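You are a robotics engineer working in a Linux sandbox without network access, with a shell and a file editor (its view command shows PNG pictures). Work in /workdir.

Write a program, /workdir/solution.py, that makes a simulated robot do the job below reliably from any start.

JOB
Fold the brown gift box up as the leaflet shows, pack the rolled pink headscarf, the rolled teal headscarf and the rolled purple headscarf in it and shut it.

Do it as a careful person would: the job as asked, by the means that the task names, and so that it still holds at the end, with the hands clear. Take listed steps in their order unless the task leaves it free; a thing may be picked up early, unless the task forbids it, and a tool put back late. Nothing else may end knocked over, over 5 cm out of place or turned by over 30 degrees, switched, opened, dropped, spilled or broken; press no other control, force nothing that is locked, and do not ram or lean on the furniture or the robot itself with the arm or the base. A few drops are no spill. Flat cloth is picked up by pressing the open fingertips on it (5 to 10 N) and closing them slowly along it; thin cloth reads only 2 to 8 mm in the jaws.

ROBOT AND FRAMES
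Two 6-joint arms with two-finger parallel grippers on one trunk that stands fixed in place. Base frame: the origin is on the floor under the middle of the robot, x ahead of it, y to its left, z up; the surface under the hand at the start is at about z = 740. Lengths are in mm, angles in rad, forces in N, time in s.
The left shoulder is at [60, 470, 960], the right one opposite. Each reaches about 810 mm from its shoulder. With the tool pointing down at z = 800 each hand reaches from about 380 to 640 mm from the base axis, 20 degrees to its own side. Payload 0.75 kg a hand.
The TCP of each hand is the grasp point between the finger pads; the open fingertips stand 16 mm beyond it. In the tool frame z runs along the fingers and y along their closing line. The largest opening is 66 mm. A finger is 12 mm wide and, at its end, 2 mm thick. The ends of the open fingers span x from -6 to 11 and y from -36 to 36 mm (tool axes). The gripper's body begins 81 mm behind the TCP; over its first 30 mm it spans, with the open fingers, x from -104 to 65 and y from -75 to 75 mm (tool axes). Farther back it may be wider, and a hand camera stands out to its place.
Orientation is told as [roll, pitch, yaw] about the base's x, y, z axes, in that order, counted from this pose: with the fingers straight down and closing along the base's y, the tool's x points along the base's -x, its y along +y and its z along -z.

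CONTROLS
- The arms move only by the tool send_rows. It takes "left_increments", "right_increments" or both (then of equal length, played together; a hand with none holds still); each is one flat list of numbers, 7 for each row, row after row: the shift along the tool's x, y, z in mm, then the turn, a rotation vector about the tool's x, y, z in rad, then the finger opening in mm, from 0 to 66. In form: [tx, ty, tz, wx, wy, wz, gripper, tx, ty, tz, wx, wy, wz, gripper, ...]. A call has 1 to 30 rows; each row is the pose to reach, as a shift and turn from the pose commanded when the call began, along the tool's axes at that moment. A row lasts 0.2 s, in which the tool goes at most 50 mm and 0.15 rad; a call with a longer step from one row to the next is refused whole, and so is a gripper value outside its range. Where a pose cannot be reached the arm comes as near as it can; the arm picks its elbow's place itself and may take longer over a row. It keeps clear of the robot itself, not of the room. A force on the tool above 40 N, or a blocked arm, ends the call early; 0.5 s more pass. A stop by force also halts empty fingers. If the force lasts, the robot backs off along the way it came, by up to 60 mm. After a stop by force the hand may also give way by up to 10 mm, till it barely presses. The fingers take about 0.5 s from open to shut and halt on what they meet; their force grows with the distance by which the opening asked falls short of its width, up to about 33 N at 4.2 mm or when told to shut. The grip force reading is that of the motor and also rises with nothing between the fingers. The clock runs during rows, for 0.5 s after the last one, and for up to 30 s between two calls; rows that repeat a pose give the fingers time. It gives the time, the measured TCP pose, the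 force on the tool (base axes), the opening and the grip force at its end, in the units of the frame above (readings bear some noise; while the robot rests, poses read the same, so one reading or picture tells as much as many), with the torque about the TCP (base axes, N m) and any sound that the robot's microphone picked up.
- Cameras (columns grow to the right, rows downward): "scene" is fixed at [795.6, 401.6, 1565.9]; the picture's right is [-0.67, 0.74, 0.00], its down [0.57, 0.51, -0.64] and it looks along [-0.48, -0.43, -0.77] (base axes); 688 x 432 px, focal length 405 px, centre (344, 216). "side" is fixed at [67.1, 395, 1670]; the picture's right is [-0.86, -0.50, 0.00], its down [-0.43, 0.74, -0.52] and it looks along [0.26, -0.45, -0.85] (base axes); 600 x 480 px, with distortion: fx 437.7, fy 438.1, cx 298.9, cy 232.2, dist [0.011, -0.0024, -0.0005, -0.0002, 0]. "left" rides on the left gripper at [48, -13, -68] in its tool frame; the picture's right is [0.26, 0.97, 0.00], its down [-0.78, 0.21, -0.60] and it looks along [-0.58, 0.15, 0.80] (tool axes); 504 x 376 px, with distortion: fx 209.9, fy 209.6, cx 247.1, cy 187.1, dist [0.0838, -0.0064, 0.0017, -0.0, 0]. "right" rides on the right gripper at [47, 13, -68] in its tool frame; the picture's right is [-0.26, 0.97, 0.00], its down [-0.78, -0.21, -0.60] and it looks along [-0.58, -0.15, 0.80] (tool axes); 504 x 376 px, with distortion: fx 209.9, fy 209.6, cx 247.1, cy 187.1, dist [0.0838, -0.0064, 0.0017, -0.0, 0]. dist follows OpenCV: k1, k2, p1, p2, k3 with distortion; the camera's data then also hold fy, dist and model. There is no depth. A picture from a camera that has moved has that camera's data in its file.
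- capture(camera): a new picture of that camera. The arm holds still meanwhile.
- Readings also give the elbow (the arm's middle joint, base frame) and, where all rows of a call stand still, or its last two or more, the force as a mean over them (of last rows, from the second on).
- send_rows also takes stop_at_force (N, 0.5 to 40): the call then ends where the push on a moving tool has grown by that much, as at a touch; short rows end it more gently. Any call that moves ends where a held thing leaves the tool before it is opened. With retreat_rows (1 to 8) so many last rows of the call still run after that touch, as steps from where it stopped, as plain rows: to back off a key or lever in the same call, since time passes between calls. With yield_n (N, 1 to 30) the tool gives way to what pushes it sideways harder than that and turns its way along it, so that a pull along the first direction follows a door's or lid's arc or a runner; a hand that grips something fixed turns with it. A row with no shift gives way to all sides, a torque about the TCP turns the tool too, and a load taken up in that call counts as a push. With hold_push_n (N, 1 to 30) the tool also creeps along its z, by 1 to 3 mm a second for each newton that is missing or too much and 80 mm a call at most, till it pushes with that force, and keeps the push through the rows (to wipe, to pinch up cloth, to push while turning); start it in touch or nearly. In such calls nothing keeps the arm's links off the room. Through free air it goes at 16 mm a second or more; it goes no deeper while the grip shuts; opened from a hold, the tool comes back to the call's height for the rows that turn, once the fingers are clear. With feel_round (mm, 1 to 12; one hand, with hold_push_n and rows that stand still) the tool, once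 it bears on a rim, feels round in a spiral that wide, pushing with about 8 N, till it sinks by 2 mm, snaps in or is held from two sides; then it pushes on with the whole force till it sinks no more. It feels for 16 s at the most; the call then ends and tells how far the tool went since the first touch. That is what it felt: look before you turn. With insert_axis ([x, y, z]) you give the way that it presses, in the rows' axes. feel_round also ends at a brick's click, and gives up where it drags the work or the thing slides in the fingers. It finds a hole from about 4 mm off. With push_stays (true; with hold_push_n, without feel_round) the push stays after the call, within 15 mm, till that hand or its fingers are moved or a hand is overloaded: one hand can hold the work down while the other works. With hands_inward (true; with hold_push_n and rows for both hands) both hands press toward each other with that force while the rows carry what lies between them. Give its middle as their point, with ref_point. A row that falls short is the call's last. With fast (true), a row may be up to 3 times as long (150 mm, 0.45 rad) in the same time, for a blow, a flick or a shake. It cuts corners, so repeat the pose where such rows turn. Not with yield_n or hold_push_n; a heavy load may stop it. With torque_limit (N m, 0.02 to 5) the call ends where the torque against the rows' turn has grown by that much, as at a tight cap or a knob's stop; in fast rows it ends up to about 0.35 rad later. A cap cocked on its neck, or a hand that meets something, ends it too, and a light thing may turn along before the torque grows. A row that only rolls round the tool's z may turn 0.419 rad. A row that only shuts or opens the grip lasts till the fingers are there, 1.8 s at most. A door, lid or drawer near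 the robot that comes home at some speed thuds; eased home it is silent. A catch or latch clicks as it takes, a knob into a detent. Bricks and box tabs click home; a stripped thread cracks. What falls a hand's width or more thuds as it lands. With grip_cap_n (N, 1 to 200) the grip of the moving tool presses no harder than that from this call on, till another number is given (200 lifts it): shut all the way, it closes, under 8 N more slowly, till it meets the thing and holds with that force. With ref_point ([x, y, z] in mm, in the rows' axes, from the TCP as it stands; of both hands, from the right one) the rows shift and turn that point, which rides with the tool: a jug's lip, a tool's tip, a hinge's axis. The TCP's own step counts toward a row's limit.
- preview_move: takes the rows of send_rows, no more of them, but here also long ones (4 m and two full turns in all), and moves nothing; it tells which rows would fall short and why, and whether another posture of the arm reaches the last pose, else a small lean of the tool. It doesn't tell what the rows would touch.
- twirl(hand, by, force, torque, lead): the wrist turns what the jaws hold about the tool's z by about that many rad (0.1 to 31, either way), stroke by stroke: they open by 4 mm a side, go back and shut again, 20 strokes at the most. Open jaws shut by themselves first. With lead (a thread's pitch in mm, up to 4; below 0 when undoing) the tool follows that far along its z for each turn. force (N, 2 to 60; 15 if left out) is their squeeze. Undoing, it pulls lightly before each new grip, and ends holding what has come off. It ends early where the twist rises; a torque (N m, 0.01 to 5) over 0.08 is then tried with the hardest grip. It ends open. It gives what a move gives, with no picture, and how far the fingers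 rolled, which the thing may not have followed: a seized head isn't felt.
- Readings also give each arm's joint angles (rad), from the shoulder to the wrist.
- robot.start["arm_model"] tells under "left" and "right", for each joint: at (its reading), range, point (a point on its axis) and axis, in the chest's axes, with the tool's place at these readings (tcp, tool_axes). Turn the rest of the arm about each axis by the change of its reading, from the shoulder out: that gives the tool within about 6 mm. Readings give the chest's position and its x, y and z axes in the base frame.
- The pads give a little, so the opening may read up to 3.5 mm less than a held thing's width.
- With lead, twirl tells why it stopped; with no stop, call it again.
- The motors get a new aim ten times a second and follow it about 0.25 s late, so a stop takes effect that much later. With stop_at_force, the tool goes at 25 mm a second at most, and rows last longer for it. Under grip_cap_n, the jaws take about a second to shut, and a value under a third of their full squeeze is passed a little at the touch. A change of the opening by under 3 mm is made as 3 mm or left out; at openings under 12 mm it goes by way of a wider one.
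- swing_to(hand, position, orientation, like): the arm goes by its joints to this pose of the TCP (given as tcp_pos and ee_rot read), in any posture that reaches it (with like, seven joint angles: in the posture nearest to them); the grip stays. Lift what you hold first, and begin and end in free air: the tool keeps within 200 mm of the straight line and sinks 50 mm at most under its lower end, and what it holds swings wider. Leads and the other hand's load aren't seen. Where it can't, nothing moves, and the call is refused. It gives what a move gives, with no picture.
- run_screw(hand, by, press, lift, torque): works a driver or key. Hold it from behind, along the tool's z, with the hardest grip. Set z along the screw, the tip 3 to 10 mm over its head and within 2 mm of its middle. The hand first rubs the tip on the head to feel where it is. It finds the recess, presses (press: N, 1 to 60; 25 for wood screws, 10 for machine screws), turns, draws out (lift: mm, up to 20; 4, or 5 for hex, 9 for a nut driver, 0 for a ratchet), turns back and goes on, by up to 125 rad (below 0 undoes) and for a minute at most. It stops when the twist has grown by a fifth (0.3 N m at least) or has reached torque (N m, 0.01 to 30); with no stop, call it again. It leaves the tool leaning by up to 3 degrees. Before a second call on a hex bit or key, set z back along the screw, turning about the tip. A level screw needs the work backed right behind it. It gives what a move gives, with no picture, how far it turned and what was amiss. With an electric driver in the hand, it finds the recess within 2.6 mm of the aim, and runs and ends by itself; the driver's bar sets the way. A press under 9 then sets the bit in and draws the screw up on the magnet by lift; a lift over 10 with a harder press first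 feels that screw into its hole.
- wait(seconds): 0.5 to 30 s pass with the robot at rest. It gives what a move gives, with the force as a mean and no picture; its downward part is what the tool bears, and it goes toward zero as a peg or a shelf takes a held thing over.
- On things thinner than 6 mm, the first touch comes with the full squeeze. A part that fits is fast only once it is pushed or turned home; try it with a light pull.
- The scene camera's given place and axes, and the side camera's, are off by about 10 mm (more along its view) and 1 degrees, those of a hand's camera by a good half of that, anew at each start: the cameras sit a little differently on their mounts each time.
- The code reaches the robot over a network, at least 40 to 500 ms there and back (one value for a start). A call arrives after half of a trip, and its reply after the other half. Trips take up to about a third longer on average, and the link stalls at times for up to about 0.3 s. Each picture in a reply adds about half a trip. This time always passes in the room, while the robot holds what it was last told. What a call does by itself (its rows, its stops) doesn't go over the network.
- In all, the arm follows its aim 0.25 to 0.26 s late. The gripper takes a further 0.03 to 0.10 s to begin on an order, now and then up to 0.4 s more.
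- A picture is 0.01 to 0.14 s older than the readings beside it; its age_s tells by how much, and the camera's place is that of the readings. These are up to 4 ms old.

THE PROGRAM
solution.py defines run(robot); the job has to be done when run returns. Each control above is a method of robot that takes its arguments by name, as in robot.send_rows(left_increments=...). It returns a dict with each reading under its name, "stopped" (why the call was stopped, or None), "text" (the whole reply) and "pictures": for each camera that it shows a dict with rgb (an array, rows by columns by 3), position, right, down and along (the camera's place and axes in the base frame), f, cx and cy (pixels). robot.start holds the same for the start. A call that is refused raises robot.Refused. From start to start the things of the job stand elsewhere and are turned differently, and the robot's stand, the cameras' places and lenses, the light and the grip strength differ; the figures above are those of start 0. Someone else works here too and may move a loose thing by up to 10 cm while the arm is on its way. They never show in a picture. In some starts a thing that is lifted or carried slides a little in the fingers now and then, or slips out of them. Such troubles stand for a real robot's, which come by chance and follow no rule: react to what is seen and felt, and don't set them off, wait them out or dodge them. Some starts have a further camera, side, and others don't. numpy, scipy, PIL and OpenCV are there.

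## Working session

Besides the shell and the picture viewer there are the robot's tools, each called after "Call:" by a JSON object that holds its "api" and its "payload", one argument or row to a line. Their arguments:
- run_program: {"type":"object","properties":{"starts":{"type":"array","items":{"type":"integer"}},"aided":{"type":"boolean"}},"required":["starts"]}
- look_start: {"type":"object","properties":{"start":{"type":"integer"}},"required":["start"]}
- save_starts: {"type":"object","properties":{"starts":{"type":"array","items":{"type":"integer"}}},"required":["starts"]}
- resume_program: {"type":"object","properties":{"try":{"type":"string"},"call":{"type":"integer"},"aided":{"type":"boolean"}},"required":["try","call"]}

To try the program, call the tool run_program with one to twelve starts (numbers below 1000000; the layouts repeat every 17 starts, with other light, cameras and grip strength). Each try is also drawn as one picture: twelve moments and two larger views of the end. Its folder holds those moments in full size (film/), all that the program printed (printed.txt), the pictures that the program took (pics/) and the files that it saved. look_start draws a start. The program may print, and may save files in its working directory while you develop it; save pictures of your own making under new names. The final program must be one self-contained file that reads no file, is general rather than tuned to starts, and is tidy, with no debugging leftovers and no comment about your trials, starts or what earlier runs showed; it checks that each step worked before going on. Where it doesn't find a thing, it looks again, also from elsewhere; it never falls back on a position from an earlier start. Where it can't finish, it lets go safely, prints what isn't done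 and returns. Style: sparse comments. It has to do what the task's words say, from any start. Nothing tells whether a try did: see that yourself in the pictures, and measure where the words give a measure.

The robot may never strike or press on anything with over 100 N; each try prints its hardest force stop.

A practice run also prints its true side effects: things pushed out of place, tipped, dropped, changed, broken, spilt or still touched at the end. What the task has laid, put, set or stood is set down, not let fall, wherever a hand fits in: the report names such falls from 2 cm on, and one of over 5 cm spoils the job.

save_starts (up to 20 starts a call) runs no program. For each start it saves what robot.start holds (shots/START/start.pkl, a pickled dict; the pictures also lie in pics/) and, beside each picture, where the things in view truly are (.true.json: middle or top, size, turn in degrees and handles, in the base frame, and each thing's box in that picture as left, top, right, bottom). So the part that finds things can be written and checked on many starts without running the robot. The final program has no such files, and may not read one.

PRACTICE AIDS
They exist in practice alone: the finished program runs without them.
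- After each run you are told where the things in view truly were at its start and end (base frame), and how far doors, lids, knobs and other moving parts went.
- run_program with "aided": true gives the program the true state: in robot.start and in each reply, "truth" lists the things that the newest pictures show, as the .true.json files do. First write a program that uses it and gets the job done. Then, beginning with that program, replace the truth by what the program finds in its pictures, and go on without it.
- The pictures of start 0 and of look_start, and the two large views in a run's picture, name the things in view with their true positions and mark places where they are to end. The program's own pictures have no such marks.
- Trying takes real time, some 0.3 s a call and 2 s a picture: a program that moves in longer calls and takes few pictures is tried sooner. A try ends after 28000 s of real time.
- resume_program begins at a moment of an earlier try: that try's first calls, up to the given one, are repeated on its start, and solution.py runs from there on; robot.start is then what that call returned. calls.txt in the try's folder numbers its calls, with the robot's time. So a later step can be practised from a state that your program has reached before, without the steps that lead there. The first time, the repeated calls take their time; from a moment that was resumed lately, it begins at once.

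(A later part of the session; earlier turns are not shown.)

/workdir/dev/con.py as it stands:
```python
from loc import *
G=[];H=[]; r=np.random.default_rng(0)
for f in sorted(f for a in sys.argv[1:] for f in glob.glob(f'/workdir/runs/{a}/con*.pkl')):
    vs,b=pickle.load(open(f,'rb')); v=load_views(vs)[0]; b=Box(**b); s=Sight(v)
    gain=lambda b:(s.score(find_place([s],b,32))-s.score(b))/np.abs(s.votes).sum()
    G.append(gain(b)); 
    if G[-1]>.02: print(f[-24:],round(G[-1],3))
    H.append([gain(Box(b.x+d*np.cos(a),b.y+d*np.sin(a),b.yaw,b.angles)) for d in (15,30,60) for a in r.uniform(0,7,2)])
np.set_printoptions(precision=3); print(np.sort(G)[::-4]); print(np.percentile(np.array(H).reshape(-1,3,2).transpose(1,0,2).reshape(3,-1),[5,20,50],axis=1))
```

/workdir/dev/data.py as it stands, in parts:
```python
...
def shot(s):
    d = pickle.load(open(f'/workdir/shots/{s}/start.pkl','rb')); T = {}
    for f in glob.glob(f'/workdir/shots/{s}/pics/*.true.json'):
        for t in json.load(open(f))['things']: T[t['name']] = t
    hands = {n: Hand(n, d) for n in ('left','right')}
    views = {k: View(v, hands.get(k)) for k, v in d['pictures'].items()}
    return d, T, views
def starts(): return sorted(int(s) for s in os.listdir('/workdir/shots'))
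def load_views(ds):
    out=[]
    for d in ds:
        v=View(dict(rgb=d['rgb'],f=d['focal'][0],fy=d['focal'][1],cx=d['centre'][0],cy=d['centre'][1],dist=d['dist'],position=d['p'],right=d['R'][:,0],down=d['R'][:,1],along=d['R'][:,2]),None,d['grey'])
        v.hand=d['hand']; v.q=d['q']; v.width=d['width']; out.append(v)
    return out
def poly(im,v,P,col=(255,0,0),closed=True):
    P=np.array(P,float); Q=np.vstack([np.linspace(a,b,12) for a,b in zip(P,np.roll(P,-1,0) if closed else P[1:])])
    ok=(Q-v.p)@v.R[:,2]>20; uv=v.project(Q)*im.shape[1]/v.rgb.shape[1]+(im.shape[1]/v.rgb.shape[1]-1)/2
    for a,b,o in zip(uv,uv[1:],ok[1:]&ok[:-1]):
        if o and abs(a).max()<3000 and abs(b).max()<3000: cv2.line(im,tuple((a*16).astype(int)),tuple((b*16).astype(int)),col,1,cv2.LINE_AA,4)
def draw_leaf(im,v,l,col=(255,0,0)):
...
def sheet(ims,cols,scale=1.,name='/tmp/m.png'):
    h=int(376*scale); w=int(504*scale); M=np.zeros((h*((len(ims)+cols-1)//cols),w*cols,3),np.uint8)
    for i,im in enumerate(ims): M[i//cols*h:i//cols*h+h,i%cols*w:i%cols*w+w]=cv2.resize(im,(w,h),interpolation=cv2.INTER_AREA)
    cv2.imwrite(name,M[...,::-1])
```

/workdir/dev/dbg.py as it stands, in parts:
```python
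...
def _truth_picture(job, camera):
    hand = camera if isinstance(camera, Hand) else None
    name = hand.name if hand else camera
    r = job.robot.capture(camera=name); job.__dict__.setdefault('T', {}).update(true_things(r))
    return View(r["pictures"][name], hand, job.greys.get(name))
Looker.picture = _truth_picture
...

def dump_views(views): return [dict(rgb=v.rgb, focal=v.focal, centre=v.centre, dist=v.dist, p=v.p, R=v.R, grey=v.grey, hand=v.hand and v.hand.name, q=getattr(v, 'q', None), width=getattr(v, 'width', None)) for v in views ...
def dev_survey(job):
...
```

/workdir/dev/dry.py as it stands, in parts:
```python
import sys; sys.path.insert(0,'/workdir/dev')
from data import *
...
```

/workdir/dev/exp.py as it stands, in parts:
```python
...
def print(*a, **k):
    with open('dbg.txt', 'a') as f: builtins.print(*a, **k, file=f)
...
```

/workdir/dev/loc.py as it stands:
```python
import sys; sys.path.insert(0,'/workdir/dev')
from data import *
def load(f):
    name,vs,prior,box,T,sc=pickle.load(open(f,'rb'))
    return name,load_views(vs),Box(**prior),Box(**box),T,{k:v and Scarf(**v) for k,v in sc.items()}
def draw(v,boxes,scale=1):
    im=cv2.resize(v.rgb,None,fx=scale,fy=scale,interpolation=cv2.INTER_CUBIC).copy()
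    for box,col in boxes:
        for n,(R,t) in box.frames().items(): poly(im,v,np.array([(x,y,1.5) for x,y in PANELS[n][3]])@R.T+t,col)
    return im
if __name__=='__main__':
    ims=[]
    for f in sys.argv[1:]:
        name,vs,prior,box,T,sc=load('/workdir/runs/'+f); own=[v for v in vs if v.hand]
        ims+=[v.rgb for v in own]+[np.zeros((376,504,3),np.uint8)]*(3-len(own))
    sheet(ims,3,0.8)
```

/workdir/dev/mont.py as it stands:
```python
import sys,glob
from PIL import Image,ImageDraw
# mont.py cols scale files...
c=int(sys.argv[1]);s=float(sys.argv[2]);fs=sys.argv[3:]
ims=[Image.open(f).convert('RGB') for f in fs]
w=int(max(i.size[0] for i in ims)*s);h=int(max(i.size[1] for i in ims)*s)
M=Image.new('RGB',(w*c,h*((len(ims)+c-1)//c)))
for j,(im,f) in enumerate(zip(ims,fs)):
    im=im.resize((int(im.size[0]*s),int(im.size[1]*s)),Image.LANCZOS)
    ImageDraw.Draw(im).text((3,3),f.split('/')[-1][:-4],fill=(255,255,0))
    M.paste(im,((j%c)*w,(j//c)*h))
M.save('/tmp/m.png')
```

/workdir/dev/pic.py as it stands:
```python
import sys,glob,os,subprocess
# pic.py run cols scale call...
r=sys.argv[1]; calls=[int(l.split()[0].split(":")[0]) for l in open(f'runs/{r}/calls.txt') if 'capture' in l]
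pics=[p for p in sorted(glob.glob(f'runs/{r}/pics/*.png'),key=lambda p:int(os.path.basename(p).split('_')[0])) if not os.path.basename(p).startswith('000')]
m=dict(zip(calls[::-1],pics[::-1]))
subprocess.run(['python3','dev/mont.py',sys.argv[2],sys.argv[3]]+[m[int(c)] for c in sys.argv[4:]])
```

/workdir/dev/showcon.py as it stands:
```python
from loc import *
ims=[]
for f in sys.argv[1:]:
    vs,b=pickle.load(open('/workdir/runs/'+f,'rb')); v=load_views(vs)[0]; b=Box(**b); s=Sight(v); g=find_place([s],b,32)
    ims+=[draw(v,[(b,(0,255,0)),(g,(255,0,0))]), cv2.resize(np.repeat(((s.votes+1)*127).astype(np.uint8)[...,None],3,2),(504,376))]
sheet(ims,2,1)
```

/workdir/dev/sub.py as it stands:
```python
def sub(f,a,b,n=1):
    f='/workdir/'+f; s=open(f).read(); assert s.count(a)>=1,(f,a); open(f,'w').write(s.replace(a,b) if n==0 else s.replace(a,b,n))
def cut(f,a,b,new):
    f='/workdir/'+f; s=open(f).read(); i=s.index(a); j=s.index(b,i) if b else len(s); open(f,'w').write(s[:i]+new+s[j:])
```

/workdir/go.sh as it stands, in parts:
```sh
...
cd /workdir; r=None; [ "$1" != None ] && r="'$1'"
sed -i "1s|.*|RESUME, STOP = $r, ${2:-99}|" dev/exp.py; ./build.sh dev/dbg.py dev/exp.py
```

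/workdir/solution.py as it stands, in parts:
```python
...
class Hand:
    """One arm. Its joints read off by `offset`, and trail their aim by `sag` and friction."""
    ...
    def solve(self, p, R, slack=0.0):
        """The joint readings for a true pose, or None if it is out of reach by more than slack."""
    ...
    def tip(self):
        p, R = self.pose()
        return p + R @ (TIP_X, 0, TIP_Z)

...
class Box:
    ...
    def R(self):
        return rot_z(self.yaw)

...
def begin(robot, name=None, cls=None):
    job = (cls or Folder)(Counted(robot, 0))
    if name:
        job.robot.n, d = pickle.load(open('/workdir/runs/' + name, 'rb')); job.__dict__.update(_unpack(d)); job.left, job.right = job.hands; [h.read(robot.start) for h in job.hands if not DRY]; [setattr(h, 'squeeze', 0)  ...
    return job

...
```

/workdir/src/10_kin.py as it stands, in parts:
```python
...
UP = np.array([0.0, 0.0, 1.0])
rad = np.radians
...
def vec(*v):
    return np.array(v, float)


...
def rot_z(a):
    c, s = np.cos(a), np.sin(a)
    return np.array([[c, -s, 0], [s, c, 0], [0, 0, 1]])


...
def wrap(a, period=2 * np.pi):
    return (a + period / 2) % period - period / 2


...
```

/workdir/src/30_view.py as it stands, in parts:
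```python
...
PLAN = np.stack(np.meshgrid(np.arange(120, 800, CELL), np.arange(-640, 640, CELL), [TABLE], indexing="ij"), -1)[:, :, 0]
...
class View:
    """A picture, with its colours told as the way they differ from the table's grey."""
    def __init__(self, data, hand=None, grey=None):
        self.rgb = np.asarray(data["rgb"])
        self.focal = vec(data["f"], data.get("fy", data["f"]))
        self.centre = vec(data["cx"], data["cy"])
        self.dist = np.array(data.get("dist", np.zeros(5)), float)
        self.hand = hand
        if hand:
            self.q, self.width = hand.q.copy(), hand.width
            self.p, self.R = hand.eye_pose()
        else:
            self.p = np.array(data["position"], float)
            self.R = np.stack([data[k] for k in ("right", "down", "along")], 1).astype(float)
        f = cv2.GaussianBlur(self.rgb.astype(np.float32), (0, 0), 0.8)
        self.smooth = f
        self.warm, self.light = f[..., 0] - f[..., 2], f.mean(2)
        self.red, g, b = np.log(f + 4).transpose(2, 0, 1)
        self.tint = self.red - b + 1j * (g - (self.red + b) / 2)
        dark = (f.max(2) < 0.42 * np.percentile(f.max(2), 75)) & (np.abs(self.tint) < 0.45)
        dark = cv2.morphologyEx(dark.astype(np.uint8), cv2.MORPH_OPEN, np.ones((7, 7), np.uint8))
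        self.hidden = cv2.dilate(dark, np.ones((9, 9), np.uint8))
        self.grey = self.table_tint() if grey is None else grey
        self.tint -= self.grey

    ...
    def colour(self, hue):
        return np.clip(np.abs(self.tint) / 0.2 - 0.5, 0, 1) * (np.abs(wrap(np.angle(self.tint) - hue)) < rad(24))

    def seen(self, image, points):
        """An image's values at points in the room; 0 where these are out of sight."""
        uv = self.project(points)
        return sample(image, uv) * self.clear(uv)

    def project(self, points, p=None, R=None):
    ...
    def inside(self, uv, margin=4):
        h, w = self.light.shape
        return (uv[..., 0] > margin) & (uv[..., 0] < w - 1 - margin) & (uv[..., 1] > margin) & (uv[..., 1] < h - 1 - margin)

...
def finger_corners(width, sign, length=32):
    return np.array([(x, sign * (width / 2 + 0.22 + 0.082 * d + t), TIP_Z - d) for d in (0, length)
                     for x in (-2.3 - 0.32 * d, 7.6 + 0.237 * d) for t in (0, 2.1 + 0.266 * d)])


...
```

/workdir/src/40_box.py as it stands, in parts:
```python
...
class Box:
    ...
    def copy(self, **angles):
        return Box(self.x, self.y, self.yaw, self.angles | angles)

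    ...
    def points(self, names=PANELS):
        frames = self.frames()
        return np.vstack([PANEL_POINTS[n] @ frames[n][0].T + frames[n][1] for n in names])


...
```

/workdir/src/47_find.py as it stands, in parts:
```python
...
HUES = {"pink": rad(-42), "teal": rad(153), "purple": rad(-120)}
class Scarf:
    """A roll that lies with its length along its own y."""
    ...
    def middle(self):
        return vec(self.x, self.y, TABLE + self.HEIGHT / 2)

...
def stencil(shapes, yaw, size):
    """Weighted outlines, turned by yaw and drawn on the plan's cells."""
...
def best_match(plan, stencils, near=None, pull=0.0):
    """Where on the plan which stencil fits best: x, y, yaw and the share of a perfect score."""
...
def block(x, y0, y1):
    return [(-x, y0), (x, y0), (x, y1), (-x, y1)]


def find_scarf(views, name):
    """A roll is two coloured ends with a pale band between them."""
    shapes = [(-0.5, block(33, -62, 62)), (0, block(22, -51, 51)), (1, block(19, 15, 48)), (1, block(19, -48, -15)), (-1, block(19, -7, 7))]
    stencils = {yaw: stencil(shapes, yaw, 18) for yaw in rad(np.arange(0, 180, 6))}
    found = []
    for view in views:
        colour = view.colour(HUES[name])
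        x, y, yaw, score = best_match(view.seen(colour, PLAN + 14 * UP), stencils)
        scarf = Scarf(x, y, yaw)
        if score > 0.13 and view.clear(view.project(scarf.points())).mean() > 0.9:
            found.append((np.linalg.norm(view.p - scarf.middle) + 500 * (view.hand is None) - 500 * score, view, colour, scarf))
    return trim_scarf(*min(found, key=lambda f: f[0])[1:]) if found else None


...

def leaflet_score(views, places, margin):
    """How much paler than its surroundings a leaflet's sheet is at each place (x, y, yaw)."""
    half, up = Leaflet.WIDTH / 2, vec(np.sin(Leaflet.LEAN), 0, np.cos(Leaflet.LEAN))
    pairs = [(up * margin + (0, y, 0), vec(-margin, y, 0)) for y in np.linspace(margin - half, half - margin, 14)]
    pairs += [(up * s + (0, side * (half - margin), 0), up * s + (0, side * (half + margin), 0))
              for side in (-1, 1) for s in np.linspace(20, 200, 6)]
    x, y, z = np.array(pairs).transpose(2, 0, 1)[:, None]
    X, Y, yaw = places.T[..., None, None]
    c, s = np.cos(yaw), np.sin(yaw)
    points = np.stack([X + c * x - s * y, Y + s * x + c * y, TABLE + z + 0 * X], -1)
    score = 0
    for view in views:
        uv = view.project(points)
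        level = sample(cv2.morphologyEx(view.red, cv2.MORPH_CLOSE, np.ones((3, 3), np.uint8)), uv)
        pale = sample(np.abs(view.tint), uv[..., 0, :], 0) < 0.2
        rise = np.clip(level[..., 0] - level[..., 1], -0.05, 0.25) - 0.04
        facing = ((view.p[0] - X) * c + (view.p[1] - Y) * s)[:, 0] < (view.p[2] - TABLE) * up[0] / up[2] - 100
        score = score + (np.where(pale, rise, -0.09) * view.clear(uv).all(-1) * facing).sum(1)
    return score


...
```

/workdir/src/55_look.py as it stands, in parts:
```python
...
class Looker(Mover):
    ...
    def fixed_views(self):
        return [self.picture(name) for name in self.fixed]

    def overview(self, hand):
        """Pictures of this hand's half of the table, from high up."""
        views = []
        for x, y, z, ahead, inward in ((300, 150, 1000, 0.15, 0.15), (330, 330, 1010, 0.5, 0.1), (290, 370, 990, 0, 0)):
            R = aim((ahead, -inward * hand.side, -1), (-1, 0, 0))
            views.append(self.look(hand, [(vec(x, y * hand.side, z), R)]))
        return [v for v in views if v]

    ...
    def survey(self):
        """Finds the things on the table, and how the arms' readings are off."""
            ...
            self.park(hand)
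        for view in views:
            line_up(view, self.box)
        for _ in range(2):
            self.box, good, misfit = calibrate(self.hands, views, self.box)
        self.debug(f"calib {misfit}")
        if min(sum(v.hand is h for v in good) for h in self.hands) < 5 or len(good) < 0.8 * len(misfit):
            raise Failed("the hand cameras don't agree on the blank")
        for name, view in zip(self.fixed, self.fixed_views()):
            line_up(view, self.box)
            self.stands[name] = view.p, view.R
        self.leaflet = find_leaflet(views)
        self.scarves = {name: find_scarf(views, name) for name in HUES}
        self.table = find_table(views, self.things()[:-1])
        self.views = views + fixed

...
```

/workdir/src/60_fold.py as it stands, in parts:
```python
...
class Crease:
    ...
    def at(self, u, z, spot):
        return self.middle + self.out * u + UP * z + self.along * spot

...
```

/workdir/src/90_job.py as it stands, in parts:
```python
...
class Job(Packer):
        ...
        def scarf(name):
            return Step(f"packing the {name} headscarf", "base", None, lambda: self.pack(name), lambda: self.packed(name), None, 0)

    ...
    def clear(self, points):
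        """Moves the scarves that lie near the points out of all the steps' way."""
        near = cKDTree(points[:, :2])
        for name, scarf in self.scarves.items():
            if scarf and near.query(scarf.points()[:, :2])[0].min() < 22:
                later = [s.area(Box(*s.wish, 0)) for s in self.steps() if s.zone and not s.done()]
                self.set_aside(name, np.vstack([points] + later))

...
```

View /tmp/m.png

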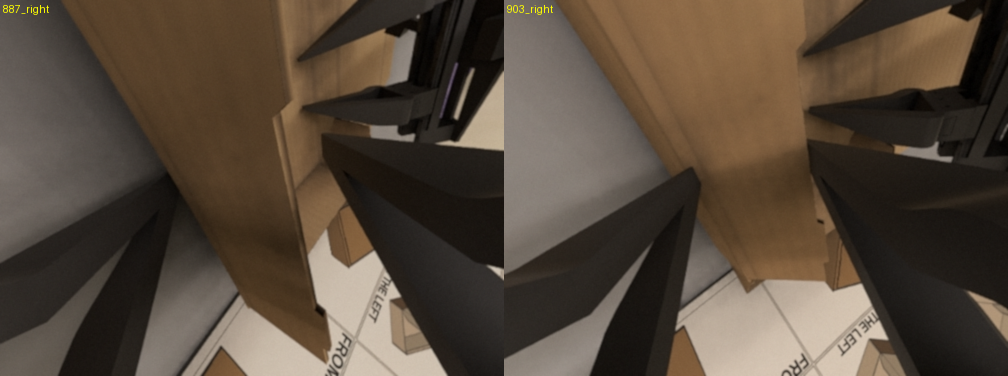

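```bash
cd /workdir; n=$(grep " roll \[" runs/054_start6/dbg.txt | awk '{print $1}'); grep -E " (roll|rolled|pried|squeezed|down|jam) " runs/054_start6/dbg.txt | cut -c1-230; awk -v n=$n '$1>n+7 && $1<=n+42' runs/054_start6/log.txt | sed -E 's/ t[0-9]+//; s/ l tip\S* *\S* *\S* m\S* o\S* (F\[[^]]*\]).*\| / \1 /; s/ q5.*//' | cut -c1-120;  grep capture runs/054_start9/calls.txt | awk '$1>121 && $1<190 {print $1}' | tr '\n' ' '
```

```text
  676 pried tips [-26.7  80.5  20.2  33.5] w66.0/66 g0 F[ 1.9 -4.2 -6.1] d[-1.2 -0.8] H[ 1.1  6.7 26.5] [403.0, -25.0] 1.0  {'front': 61.4, 'front ear-': 79.1, 'front ear+': 82.4, 'side-': 73.2}
  687 roll [ 0  0 -1] 1 w66.0/66 g0 F[-3.1 -1.5  1.9] d[-0.4  0.2] H[ 1.2 -0.6 28. ] [403.0, -25.0] 1.0  {}
  728 rolled tips [-26.9  23.9   1.   27.7] w27.7/28 g3 F[ 2.   6.4 -0.9] d[-0.3 -0. ] H[-0.3 -6.8 19.6] [403.0, -24.0] 1.0  {'top': 98.3, 'inner': 47.9, 'front': 90.4, 'front ear-': 89.9, 'front ear+': 89.9, 'side+': 91.5, 'side-
  741 squeezed tips [-10.4  16.    1.1  18.8] w11.4/0 g28 F[-1.9 -7.2  1.6] d[0.8 1. ] H[-0.8  3.4 26.8] [403.0, -24.0] 1.0 3 {'inner': 111.3, 'top': 68.6, 'back': 3.1, 'side+': 88.9, 'side-': 88.9}
  743 down 0 0 tips [-9.5 11.5 -0.3 12.6] w8.8/0 g29 F[ 3.6  3.2 -4.3] d[-0.1  1.1] H[ 1.5 -1.7 21.1] [403.0, -24.0] 1.0 1 {'back': 0.8}
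  745 down 12 0 tips [-9.2  9.1  0.4 10.3] w9.2/0 g30 F[ 2.  -0.2  9.2] d[0.3 1.2] H[ 3.3 -2.6 20. ] [403.0, -24.0] 1.0  {'inner': 110.1, 'top': 70.0}
  747 down 18 2 tips [-9.2  7.5  4.2 10.7] w13.4/0 g29 F[-2.2 -5.5 18. ] d[0.3 1.2] H[ 2.  -1.3 20.4] [403.0, -24.0] 1.0  {'inner': 101.1, 'top': 79.3}
695 F[ 1.8  6.4 29.4] r tip[397.8 -89.5 800.8] m2.5 o30 F[-0.9 -5.3 -3.2] w66.0 g0
696 F[ 0.1  2.9 28.7] r tip[398.2 -83.3 803. ] m5.0 o17 F[-5.1 -6.1 -0.1] w66.0 g0
697 F[ 3.4  4.4 29.5] r tip[398.9 -79.6 803.2] m4.4 o20 F[-4.  -5.9  0.8] w66.0 g0
698 F[ 1.   5.2 28.9] r tip[400.5 -84.7 803.2] m7.4 o8 F[-0.6 -2.3  1.8] w46.2 g1
699 F[-0.3  1.4 27.2] r tip[399.8 -85.2 802.5] m3.7 o13 F[ 2.6 -2.1 -0.6] w46.2 g1
700 F[-0.4 -0.9 27.5] r tip[399.2 -86.4 798.8] m2.3 o13 F[-2.5 -3.8  3.2] w49.5 g1
701 F[ 2.1  2.3 28.8] r tip[398.8 -83.4 794.9] m4.7 o24 F[ 0.2 -1.2 -0.7] w49.5 g0
702 F[ 0.5  0.1 26.2] r tip[398.1 -80.8 794.8] m5.3 o22 F[ 0.1 -1.6 -0.3] w46.4 g0
703 F[-0.4 -0.4 26.8] r tip[397.1 -79.5 792.9] m5.4 o10 F[-1.9 -3.4  3.5] w46.2 g0
704 F[ 0.4  2.1 26.8] r tip[397.6 -79.  791. ] m4.3 o9 F[-1.9 -4.1  3.7] w46.2 g1
705 F[ 1.7  1.6 27.2] r tip[398.  -79.3 790.1] m4.0 o8 F[-1.8 -4.5  6.2] w43.3 g0
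706 F[ 2.3  1.4 26.9] r tip[397.9 -79.2 789.1] m4.8 o6 F[-4.  -6.1  9.4] w43.3 g0
707 F[ 2.4  6.8 30.2] r tip[397.6 -78.9 787.8] m4.1 o4 F[-1.8 -2.2 11. ] w43.3 g0
708 F[ 0.3  2.7 27.8] r tip[397.  -82.6 784. ] m4.7 o15 F[2.8 2.1 1.1] w46.4 g0
709 F[-0.2 -2.2 27.6] r tip[397.1 -82.6 785.6] m2.6 o21 F[-0.8 -0.5 -1. ] w46.4 g0
710 F[ 0.2  2.3 28.2] r tip[398.  -82.7 789.2] m6.4 o16 F[ 1.8  1.  -0.5] w46.6 g0
711 F[-1.   0.2 26.4] r tip[398.1 -85.6 791.4] m6.9 o5 F[-0.2 -2.1  1.5] w46.6 g1
712 F[ 0.4  2.2 27.6] r tip[397.  -82.7 789.1] m8.9 o23 F[ 0.8 -1.9 -0.4] w46.4 g0
713 F[-2.6  6.2 27.7] r tip[396.8 -79.9 788.6] m6.7 o10 F[-2.4 -2.6  2.9] w46.4 g0
714 l tip[402.4  15.  747. ] m1.7 o45 F[ 0.7  4.2 28.9] w36.1 g0
715 F[-0.7  3.5 28.5] r tip[396.8 -79.  784.9] m4.6 o8 F[-2.8 -3.1  4.7] w43.6 g0
716 F[ 1.4  2.3 29.1] r tip[397.2 -79.5 783.5] m3.5 o8 F[-2.3 -3.6  3.9] w43.3 g0
717 F[ 0.5  2.7 28.6] r tip[397.4 -79.8 781.9] m3.5 o7 F[-2.8 -3.2  4.8] w40.7 g0
718 F[ 1.5  2.1 28.5] r tip[398.1 -79.7 781.2] m3.8 o5 F[-2.9 -3.1  5.3] w40.5 g0
719 F[ 1.4  3.2 27.1] r tip[397.3 -81.2 777.5] m4.3 o5 F[-2.7 -4.2  7.3] w38.1 g2
720 F[ 1.4  2.5 28.3] r tip[397.3 -81.6 776.8] m3.0 o3 F[-3.5 -4.1  7.8] w37.8 g1
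721 F[ 0.9  4.  29. ] r tip[397.6 -81.9 774.4] m2.7 o6 F[0.4 1.1 7.3] w37.6 g0
722 F[-0.8 -0.3 27.4] r tip[397.9 -83.1 772.3] m2.3 o6 F[-0.7  1.8  4.4] w35.9 g4
723 F[ 1.  -0.7 26.6] r tip[397.5 -86.9 765.5] m4.4 o5 F[-0.9  1.6  5. ] w34.8 g1
724 F[ 1.3  1.  27.4] r tip[396.6 -84.8 767.3] m3.2 o19 F[-1.   2.2  1.2] w35.0 g1
725 F[ 1.1 -1.5 27.8] r tip[396.3 -85.1 766.4] m4.0 o16 F[1.8 5.5 2.7] w31.9 g3
726 F[1.3 0.1 1.5] r tip[397.5 -87.4 766.1] m1.2 o10 F[-1.9 -0.7  2.9] w27.5 g3
727 F[-0.3 -6.8 19.6] r tip[396.9 -86.5 765.8] m2.3 o11 F[ 2.   6.4 -0.9] w27.7 g3
729 F[-0.2 -3.9 20. ] r tip[398.1 -87.  768.2] m5.2 o6 F[-4.3 -3.4  3.9] w27.5 g3
125 129 132 135 138 141 144 147 148 149 152 155 158 161 164 167 170 171 172 178 182 186 189 
```

```bash
cd /workdir; python3 dev/pic.py 054_start9 4 .6 125 129 132 135 148 149 | tail -1
```

```text
(no output)
```

View /tmp/m.png

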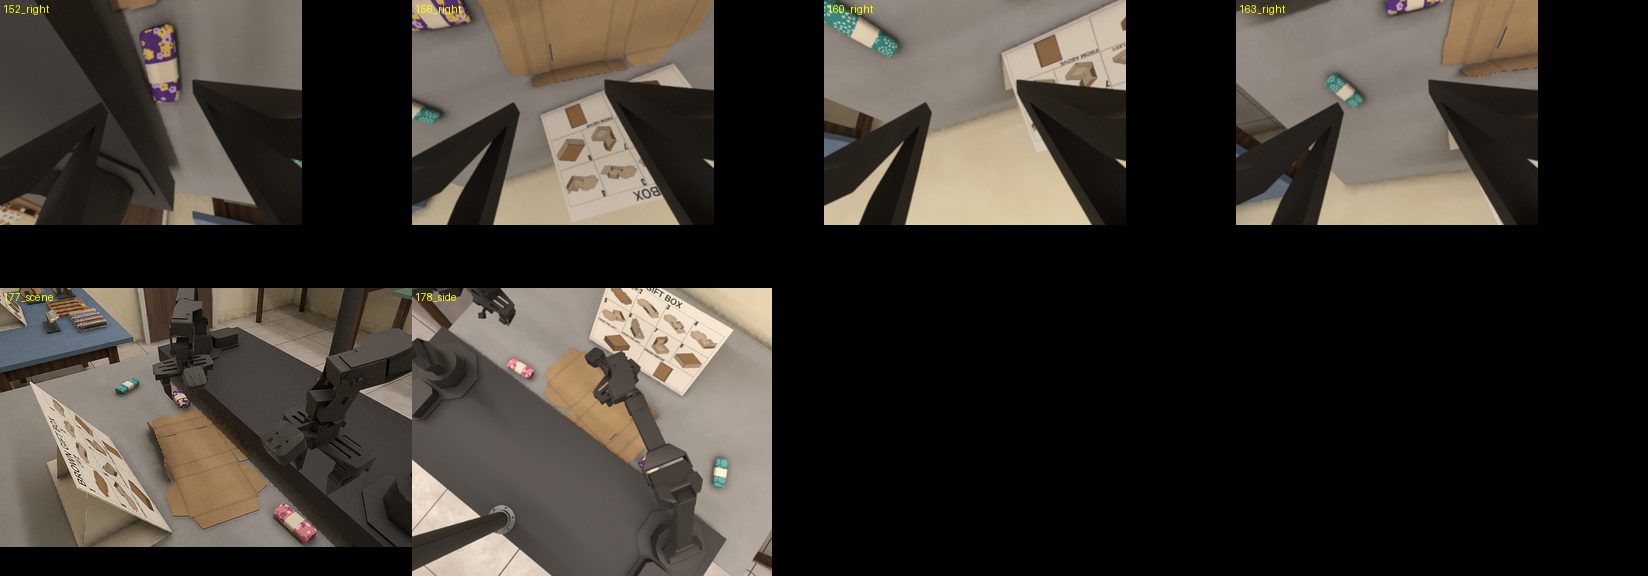

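```bash
cd /workdir; cat runs/054_start9/pics/152_right.json | tr -d ' \n' | cut -c1-400; echo; cat > /tmp/t2.py <<'E'
import sys; sys.path.insert(0,'/workdir/dev')
from data import *
def pic(f):
    j=json.load(open(f+'.json')); j['rgb']=cv2.imread(f+'.png')[...,::-1].copy(); return j
vs,T,b=pickle.load(open('/workdir/runs/054_start9/survey.pkl','rb')); g=[v['grey'] for v in vs if v['hand']=='right']; print(g)
v=View(pic('/workdir/runs/054_start9/pics/152_right'),None,np.median(np.real(g))+1j*np.median(np.imag(g)))
c=v.colour(HUES['purple']); print(find_scarf([v],'purple'))
shapes = [(-0.5, block(33, -62, 62)), (0, block(22, -51, 51)), (1, block(19, 15, 48)), (1, block(19, -48, -15)), (-1, block(19, -7, 7))]
stencils = {yaw: stencil(shapes, yaw, 18) for yaw in rad(np.arange(0, 180, 6))}
r=best_match(v.seen(c, PLAN + 14 * UP), stencils); print(r); s=Scarf(*r[:3]); print(v.clear(v.project(s.points())).mean())
im=v.rgb.copy(); poly(im,v,s.at(np.array([(x,y,14) for x,y in block(21,-50,50)])))
g3=lambda a:np.repeat((a*255).astype(np.uint8)[...,None],3,2)
sheet([im,g3(c),g3(v.hidden)],3,.8)
E
python3 /tmp/t2.py
```

```text
{"position":[270.7,-244.2,933.1],"right":[0.9181,-0.2922,-0.2679],"down":[-0.0558,-0.7642,0.6426],"along":[-0.3924,-0.5751,-0.7179],"f":209.9,"cx":247.1,"cy":187.1,"fy":209.6,"dist":[0.0838,-0.0064,0.0017,-0.0,0],"model":"radial","age_s":0.026}

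[np.complex64(0.12303877-0.00018930435j), np.complex64(0.12204361-0.00029087067j), np.complex64(0.121016026-0.00035095215j), np.complex64(0.12204361-0.00029087067j), np.complex64(0.12204361-0.00029087067j), np.complex64(0.12204361-0.00029087067j), np.complex64(0.12204361-0.00029087067j), np.complex64(0.12204361-0.00029087067j)]
<solution.Scarf object at 0x7ff2139351d0>
(np.float64(220.0), np.float64(-312.0), np.float64(0.0), np.float32(0.28584096))
1.0
```

View /tmp/m.png

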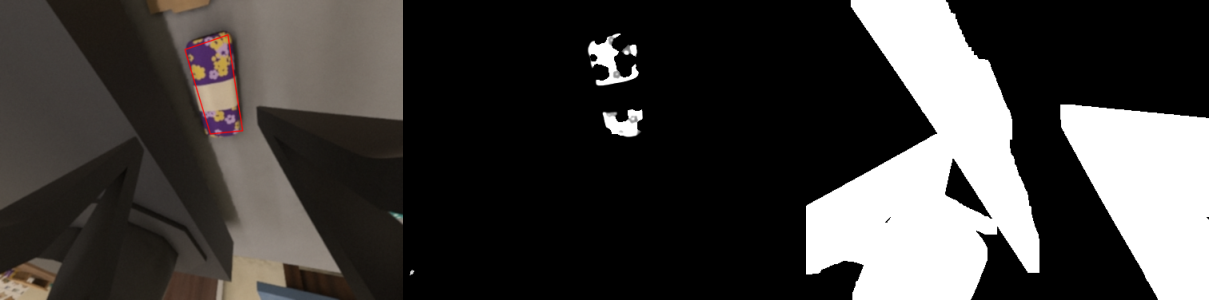

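```bash
cd /workdir; awk '$1>=122 && $1<=128' runs/054_start9/log.txt | cut -c1-200; cat >> /tmp/t2.py <<'E'
import solution as S
S.DRY=True
d,T,_=shot(9)
class F: start=d; Refused=Exception
job=begin(F(),'054_start9/s1.pkl',Job); print(job.greys, {k:vars(s) for k,s in job.scarves.items()})
h=job.right; n=Hand('right',d); R=v.R@n.eye_axes.T; p=v.p-R@n.eye; q=n.solve(p,R); print(q)
h.q=q; w=View(pic('/workdir/runs/054_start9/pics/152_right'),h,job.greys['right']); print(w.p,v.p,h.tip())
c=w.colour(HUES['purple']); r=best_match(w.seen(c, PLAN + 14 * UP), stencils); print(r); s=Scarf(*r[:3]); print(w.clear(w.project(s.points())).mean(), find_scarf([w],'purple'))
E
python3 /tmp/t2.py | tail -5
```

```text
123 t224 l tip[310.  -21.  907.5] m1.7 o2 F[-1.   1.  -0.5] w65.9 g0 q5=1.17 | r tip[ 240.3 -282.5  856.2] m179.1 o6 F[ 1.  -0.9  1.4] w65.9 g0 q5=1.10 
124 t226 l tip[310.  -21.  907.5] m1.7 o2 F[-0.6  0.5 -0.4] w65.9 g0 q5=1.17 | r tip[ 239.7 -282.9  855.1] m1.0 o4 F[ 1.7  1.1 -0.6] w65.9 g0 q5=1.10 
126 t230 l tip[286.6 369.8 975.9] m403.6 o2 F[ 1.4 -2.3  0.3] w65.9 g0 q5=1.32 | r tip[ 239.5 -283.   855.7] m0.4 o3 F[ 1.2  0.2 -0.6] w65.9 g0 q5=1.10 
127 t235 l tip[285.9 369.7 975.6] m2.8 o2 F[ 1.1 -0.3  0.2] w65.9 g0 q5=1.32 | r tip[ 297.6 -148.8  978.6] m217.8 o6 F[-1.5 -1.9 -0.8] w65.9 g0 q5=1.20 
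128 t236 l tip[285.6 370.3 975. ] m2.5 o1 F[ 0.5 -1.6 -0.8] w65.9 g0 q5=1.32 | r tip[ 300.1 -147.8  984.6] m0.8 o11 F[ 0.1 -0.1 -1.9] w65.9 g0 q5=1.20 
{'left': np.complex64(0.16106081+0.015441418j), 'right': np.complex64(0.12204361-0.00029087067j)} {'pink': {'x': 236.10797202469055, 'y': 324.84729634963486, 'yaw': np.float64(0.11015039273162497)}, 'teal': {'x': 370.55727939529874, 'y': -496.19570284430534, 'yaw': np.float64(-1.1420846961213975)}, 'purple': {'x': 230.11411833626244, 'y': -302.60933411443074, 'yaw': np.float64(-0.06731333326482103)}}
[0.7 0.  2.3 0.2 1.1 2.2]
[ 274.6 -241.1  929.3] [ 270.7 -244.2  933.1] [ 238.4 -283.2  855.4]
(np.float64(228.0), np.float64(-304.0), np.float64(0.0), np.float32(0.27963623))
0.9555555555555556 <solution.Scarf object at 0x7f82133d3850>
```

```bash
cd /workdir; awk '$1>=600 && $1<=618' runs/054_start9/log.txt | sed -E 's/ t[0-9]+//; s/ g[0-9]+//g; s/ q5=\S+//g' | cut -c1-170; python3 dev/pic.py 054_start9 4 .6 602 $(grep capture runs/054_start9/calls.txt | awk '$1>602 && $1<620 {print $1}')
```

```text
600 l tip[ 363.5 -124.8  745.3] m1.8 o42 F[-3.   2.1 25.5] w14.0 | r tip[ 411.7 -131.1  794.6] m15.1 o10 F[ 0.3 -3.3  0.9] w32.9 
601 l tip[ 362.1 -125.3  745.4] m2.1 o41 F[-0.5  1.6 21.6] w14.0 | r tip[ 411.4 -119.2  794.2] m12.8 o9 F[ 0.  -1.9  1.9] w30.2 
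603 l tip[ 363.6 -124.9  745.6] m1.5 o41 F[-0.9  1.5 23.4] w14.0 | r tip[ 410.2 -152.   783. ] m37.2 o10 F[-3.5 -3.3  0.6] w30.0 
604 l tip[ 363.6 -124.9  745.6] m1.5 o41 F[-1.8  2.4 23.8] w14.0 | r tip[ 409.4 -152.2  783.2] m0.9 o14 F[-1.2 -1.3 -0.2] w30.0 
605 l tip[ 363.6 -124.9  745.6] m1.5 o41 F[-1.7  1.9 23.8] w14.0 | r tip[ 409.5 -151.2  827.6] m44.7 o21 F[-0.7 -0.5 -1.7] w30.0 
606 l tip[ 362.  -125.1  744.9] m1.8 o18 F[-0.8  0.8  4. ] w13.8 | r tip[ 410.3 -150.7  829.1] m2.0 o20 F[-0.3  0.2 -2. ] w30.0 
607 l tip[ 359.9 -122.   761.9] m17.3 o30 F[ 2.5 -4.7 -1.4] w14.0 | r tip[ 410.3 -150.7  829.1] m2.0 o20 F[-0.5  0.  -1.3] w30.0 
608 l tip[369.3 -51.5 844.7] m125.4 o30 F[-0.5  0.  -1. ] w65.9 | r tip[ 410.9 -150.4  830.7] m3.5 o18 F[-0.9  0.2 -0.7] w30.0 
609 l tip[385.9 -24.5 891.6] m179.0 o13 F[-3.5  3.8 -0.6] w65.9 | r tip[ 411.5 -150.   832.2] m5.1 o16 F[ 0.2  0.6 -0.6] w30.0 
610 l tip[391.5 -24.9 892.7] m3.5 o11 F[-0.7  1.7 -0.1] w65.9 | r tip[ 411.6 -150.3  832. ] m4.9 o17 F[ 0.4  1.2 -1.4] w30.0 
612 l tip[288.8 369.8 980.9] m453.5 o3 F[ 1.7 -1.5  0.7] w65.9 | r tip[ 412.2 -150.   832.5] m5.7 o16 F[ 0.4  0.1 -1.3] w30.0 
613 l tip[288.1 370.1 981.1] m7.4 o3 F[ 1.2 -1.5  0.8] w65.9 | r tip[ 406.8 -205.4  901.1] m108.7 o12 F[ 3.5  2.  -0.3] w65.9 
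614 l tip[288.1 370.1 981.1] m7.4 o3 F[ 0.8 -1.2 -0.1] w65.9 | r tip[ 405.4 -207.5  896.8] m1.9 o8 F[-0.2  0.1  0.8] w65.9 
616 l tip[287.6 370.4 980.5] m6.8 o4 F[ 0.6 -0.6  0.6] w65.9 | r tip[ 287.5 -369.9  980.1] m258.9 o3 F[2.2 0.7 1.2] w65.9 
617 l tip[297.1 -80.6 884.6] m461.2 o12 F[-1.1  4.7 -1.1] w65.9 | r tip[ 286.5 -370.3  978.9] m5.2 o3 F[0.4 1.2 0.1] w65.9 
618 l tip[302.6 -79.3 885. ] m6.2 o24 F[ 1.7 -8.  -0.3] w65.9 | r tip[ 286.6 -370.5  978.9] m5.2 o3 F[ 1.7  1.5 -0.1] w65.9 
```

```bash
cd /workdir; cp -r src backup/src_054; cat > /tmp/e.py <<'E'
import sys; sys.path.insert(0,'/workdir/dev')
from sub import *
# finger mask
sub('src/30_view.py','''        self.smooth = f
''','')
sub('src/30_view.py','''        self.hidden = cv2.dilate(dark, np.ones((9, 9), np.uint8))
''','''        for sign in (-1, 1) if hand else ():
            outline = self.project(finger_corners(self.width, sign, 72), hand.eye, hand.eye_axes)
            cv2.fillConvexPoly(dark, cv2.convexHull(outline.astype(np.int32)), 1)
        self.hidden = cv2.dilate(dark, np.ones((9, 9), np.uint8))
''')
# scarves
cut('src/47_find.py','''        scarf = Scarf(x, y, yaw)
        if score > 0.13''','def leaflet_score','''        scarf = trim_scarf(view, colour, Scarf(x, y, yaw)) if score > 0.13 else None
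        if scarf and view.inside(uv := view.project(scarf.points())).all() and view.clear(uv).mean() > 0.75:
            found.append((np.linalg.norm(view.p - scarf.middle) + 500 * (view.hand is None) - 500 * score, scarf))
    return min(found, key=lambda f: f[0])[1] if found else None


def trim_scarf(view, colour, scarf):
    """Takes place and turn from the outline of all the colour near a first guess, if that has a roll's size."""
    grid = np.stack(np.meshgrid(np.arange(-32, 33.0), np.arange(-62, 63.0), [14]), -1).reshape(-1, 3)
    points = scarf.at(grid)
    points = points[view.seen(colour, points) > 0.6, :2].astype(np.float32)
    if len(points) < 200:
        return None
    m = cv2.moments(cv2.convexHull(points))
    yaw = 0.5 * np.arctan2(2 * m["mu11"], m["mu20"] - m["mu02"]) - np.pi / 2
    width, length = np.ptp(points @ rot_z(yaw)[:2, :2], axis=0)
    return Scarf(m["m10"] / m["m00"], m["m01"] / m["m00"], wrap(yaw, np.pi)) if length > 78 and width > 24 else None


''')
sub('src/55_look.py','(290, 370, 990, 0, 0))','(330, 340, 1000, -0.25, 0))')
sub('src/55_look.py','find_scarf(views, name) for name in HUES}','find_scarf(views + fixed, name) for name in HUES}')
sub('src/55_look.py','''        for name, view in zip(self.fixed, self.fixed_views()):
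''','''        fixed = self.fixed_views()
        for name, view in zip(self.fixed, fixed):
''')
sub('dev/dbg.py',"grey=v.grey, hand=","grey=v.grey, hidden=np.packbits(v.hidden), hand=")
sub('dev/data.py',"v.hand=d['hand'];","""v.hand=d['hand']
        if 'hidden' in d: v.hidden=np.unpackbits(d['hidden'])[:v.light.size].reshape(v.light.shape)
        elif v.hand:
            h=Hand(v.hand,START); m=np.zeros_like(v.hidden)
            for s in (-1,1): cv2.fillConvexPoly(m,cv2.convexHull(v.project(finger_corners(d['width'],s,72),h.eye,h.eye_axes).astype(np.int32)),1)
            v.hidden|=cv2.dilate(m,np.ones((9,9),np.uint8))
       """)
sub('dev/data.py',"def load_views","START=pickle.load(open('/workdir/shots/0/start.pkl','rb'))\ndef load_views")
sub('dev/dbg.py','''    return View(r["pictures"][name], hand, job.greys.get(name))''','''    view = View(r["pictures"][name], hand, job.greys.get(name)); view.p, view.R = job.stands.get(name, (view.p, view.R))
    return view''')
E
python3 /tmp/e.py; ./build.sh; cat > dev/scarfs.py <<'E'
from loc import *
import multiprocessing as mp, solution as S
def one(f):
    vs,T,b=pickle.load(open(f,'rb')); vs=load_views(vs); out=f.split('/')[-2]; g=vec(b['x'],b['y'])-T['base']['centre'][:2]
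    for name in HUES:
        t=T[f'rolled {name} headscarf']; E=[]
        for v in vs:
            s=find_scarf([v],name)
            if s: E.append((round(np.hypot(*(s.middle[:2]-g-t['centre'][:2]))),round(abs(wrap(s.yaw*57.3-t['yaw'],180)))))
        s=find_scarf(vs,name); out+=f" | {name[:2]} {len(E)} best {s and round(np.hypot(*(s.middle[:2]-g-t['centre'][:2])))} bad {[e for e in E if e[0]>20 or e[1]>15]}"
    return out
with mp.Pool(2) as P:
    for o in P.imap(one,sorted(glob.glob(f'/workdir/runs/{sys.argv[1]}/survey.pkl'))): print(o)
E
cd dev; python3 scarfs.py '0[45]*' 2>&1 | tail -20; python3 con.py '054*' | tail
```

```text
044_start13 | pi 6 best 5 bad [(21, 24)] | te 6 best 4 bad [(81, 0)] | pu 6 best 2 bad [(49, 16)]
044_start14 | pi 6 best 1 bad [(29, 1)] | te 5 best 2 bad [(24, 3)] | pu 4 best 1 bad [(1, 23), (21, 4), (24, 7)]
044_start3 | pi 5 best 1 bad [(30, 3)] | te 3 best 18 bad [(18, 25), (30, 3), (35, 5)] | pu 6 best 4 bad [(28, 9), (38, 12)]
045_start13 | pi 6 best 5 bad [(23, 23)] | te 6 best 3 bad [(81, 0)] | pu 6 best 2 bad [(50, 16)]
045_start4 | pi 7 best 4 bad [] | te 6 best 1 bad [(16, 17)] | pu 7 best 1 bad []
048_start0 | pi 2 best 16 bad [] | te 4 best 3 bad [(28, 3)] | pu 3 best 3 bad [(21, 4), (34, 10)]
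048_start1 | pi 5 best 11 bad [(37, 1)] | te 6 best 1 bad [(13, 25), (48, 3)] | pu 6 best 3 bad [(45, 6)]
049_start1 | pi 5 best 10 bad [(37, 1)] | te 6 best 1 bad [(12, 24), (47, 3)] | pu 7 best 4 bad [(45, 6)]
054_start2 | pi 5 best 2 bad [(44, 4)] | te 6 best 1 bad [(23, 2)] | pu 4 best 1 bad [(23, 3)]
054_start5 | pi 2 best 12 bad [(40, 3)] | te 4 best 7 bad [(61, 0)] | pu 3 best 6 bad [(62, 5)]
054_start6 | pi 6 best 2 bad [] | te 4 best 1 bad [] | pu 5 best 2 bad [(17, 17)]
054_start9 | pi 4 best 6 bad [(24, 2)] | te 3 best 3 bad [(9, 20), (47, 2)] | pu 2 best 4 bad [(21, 8)]
s/054_start5/con0533.pkl 0.029
s/054_start5/con0550.pkl 0.026
s/054_start5/con0567.pkl 0.032
s/054_start5/con0584.pkl 0.025
s/054_start5/con0601.pkl 0.036
s/054_start5/con0618.pkl 0.028
[0.048 0.028 0.019 0.015 0.012 0.008 0.005 0.004 0.003 0.003 0.002 0.002 0.002 0.001 0.001 0.001 0.    0.    0.    0.    0.    0.    0.    0.   ]
[[0.004 0.011 0.014]
 [0.025 0.064 0.102]
 [0.069 0.133 0.227]]
```

```bash
cd /workdir/dev; python3 showcon.py 054_start5/con0516.pkl
```

```text
(no output)
```

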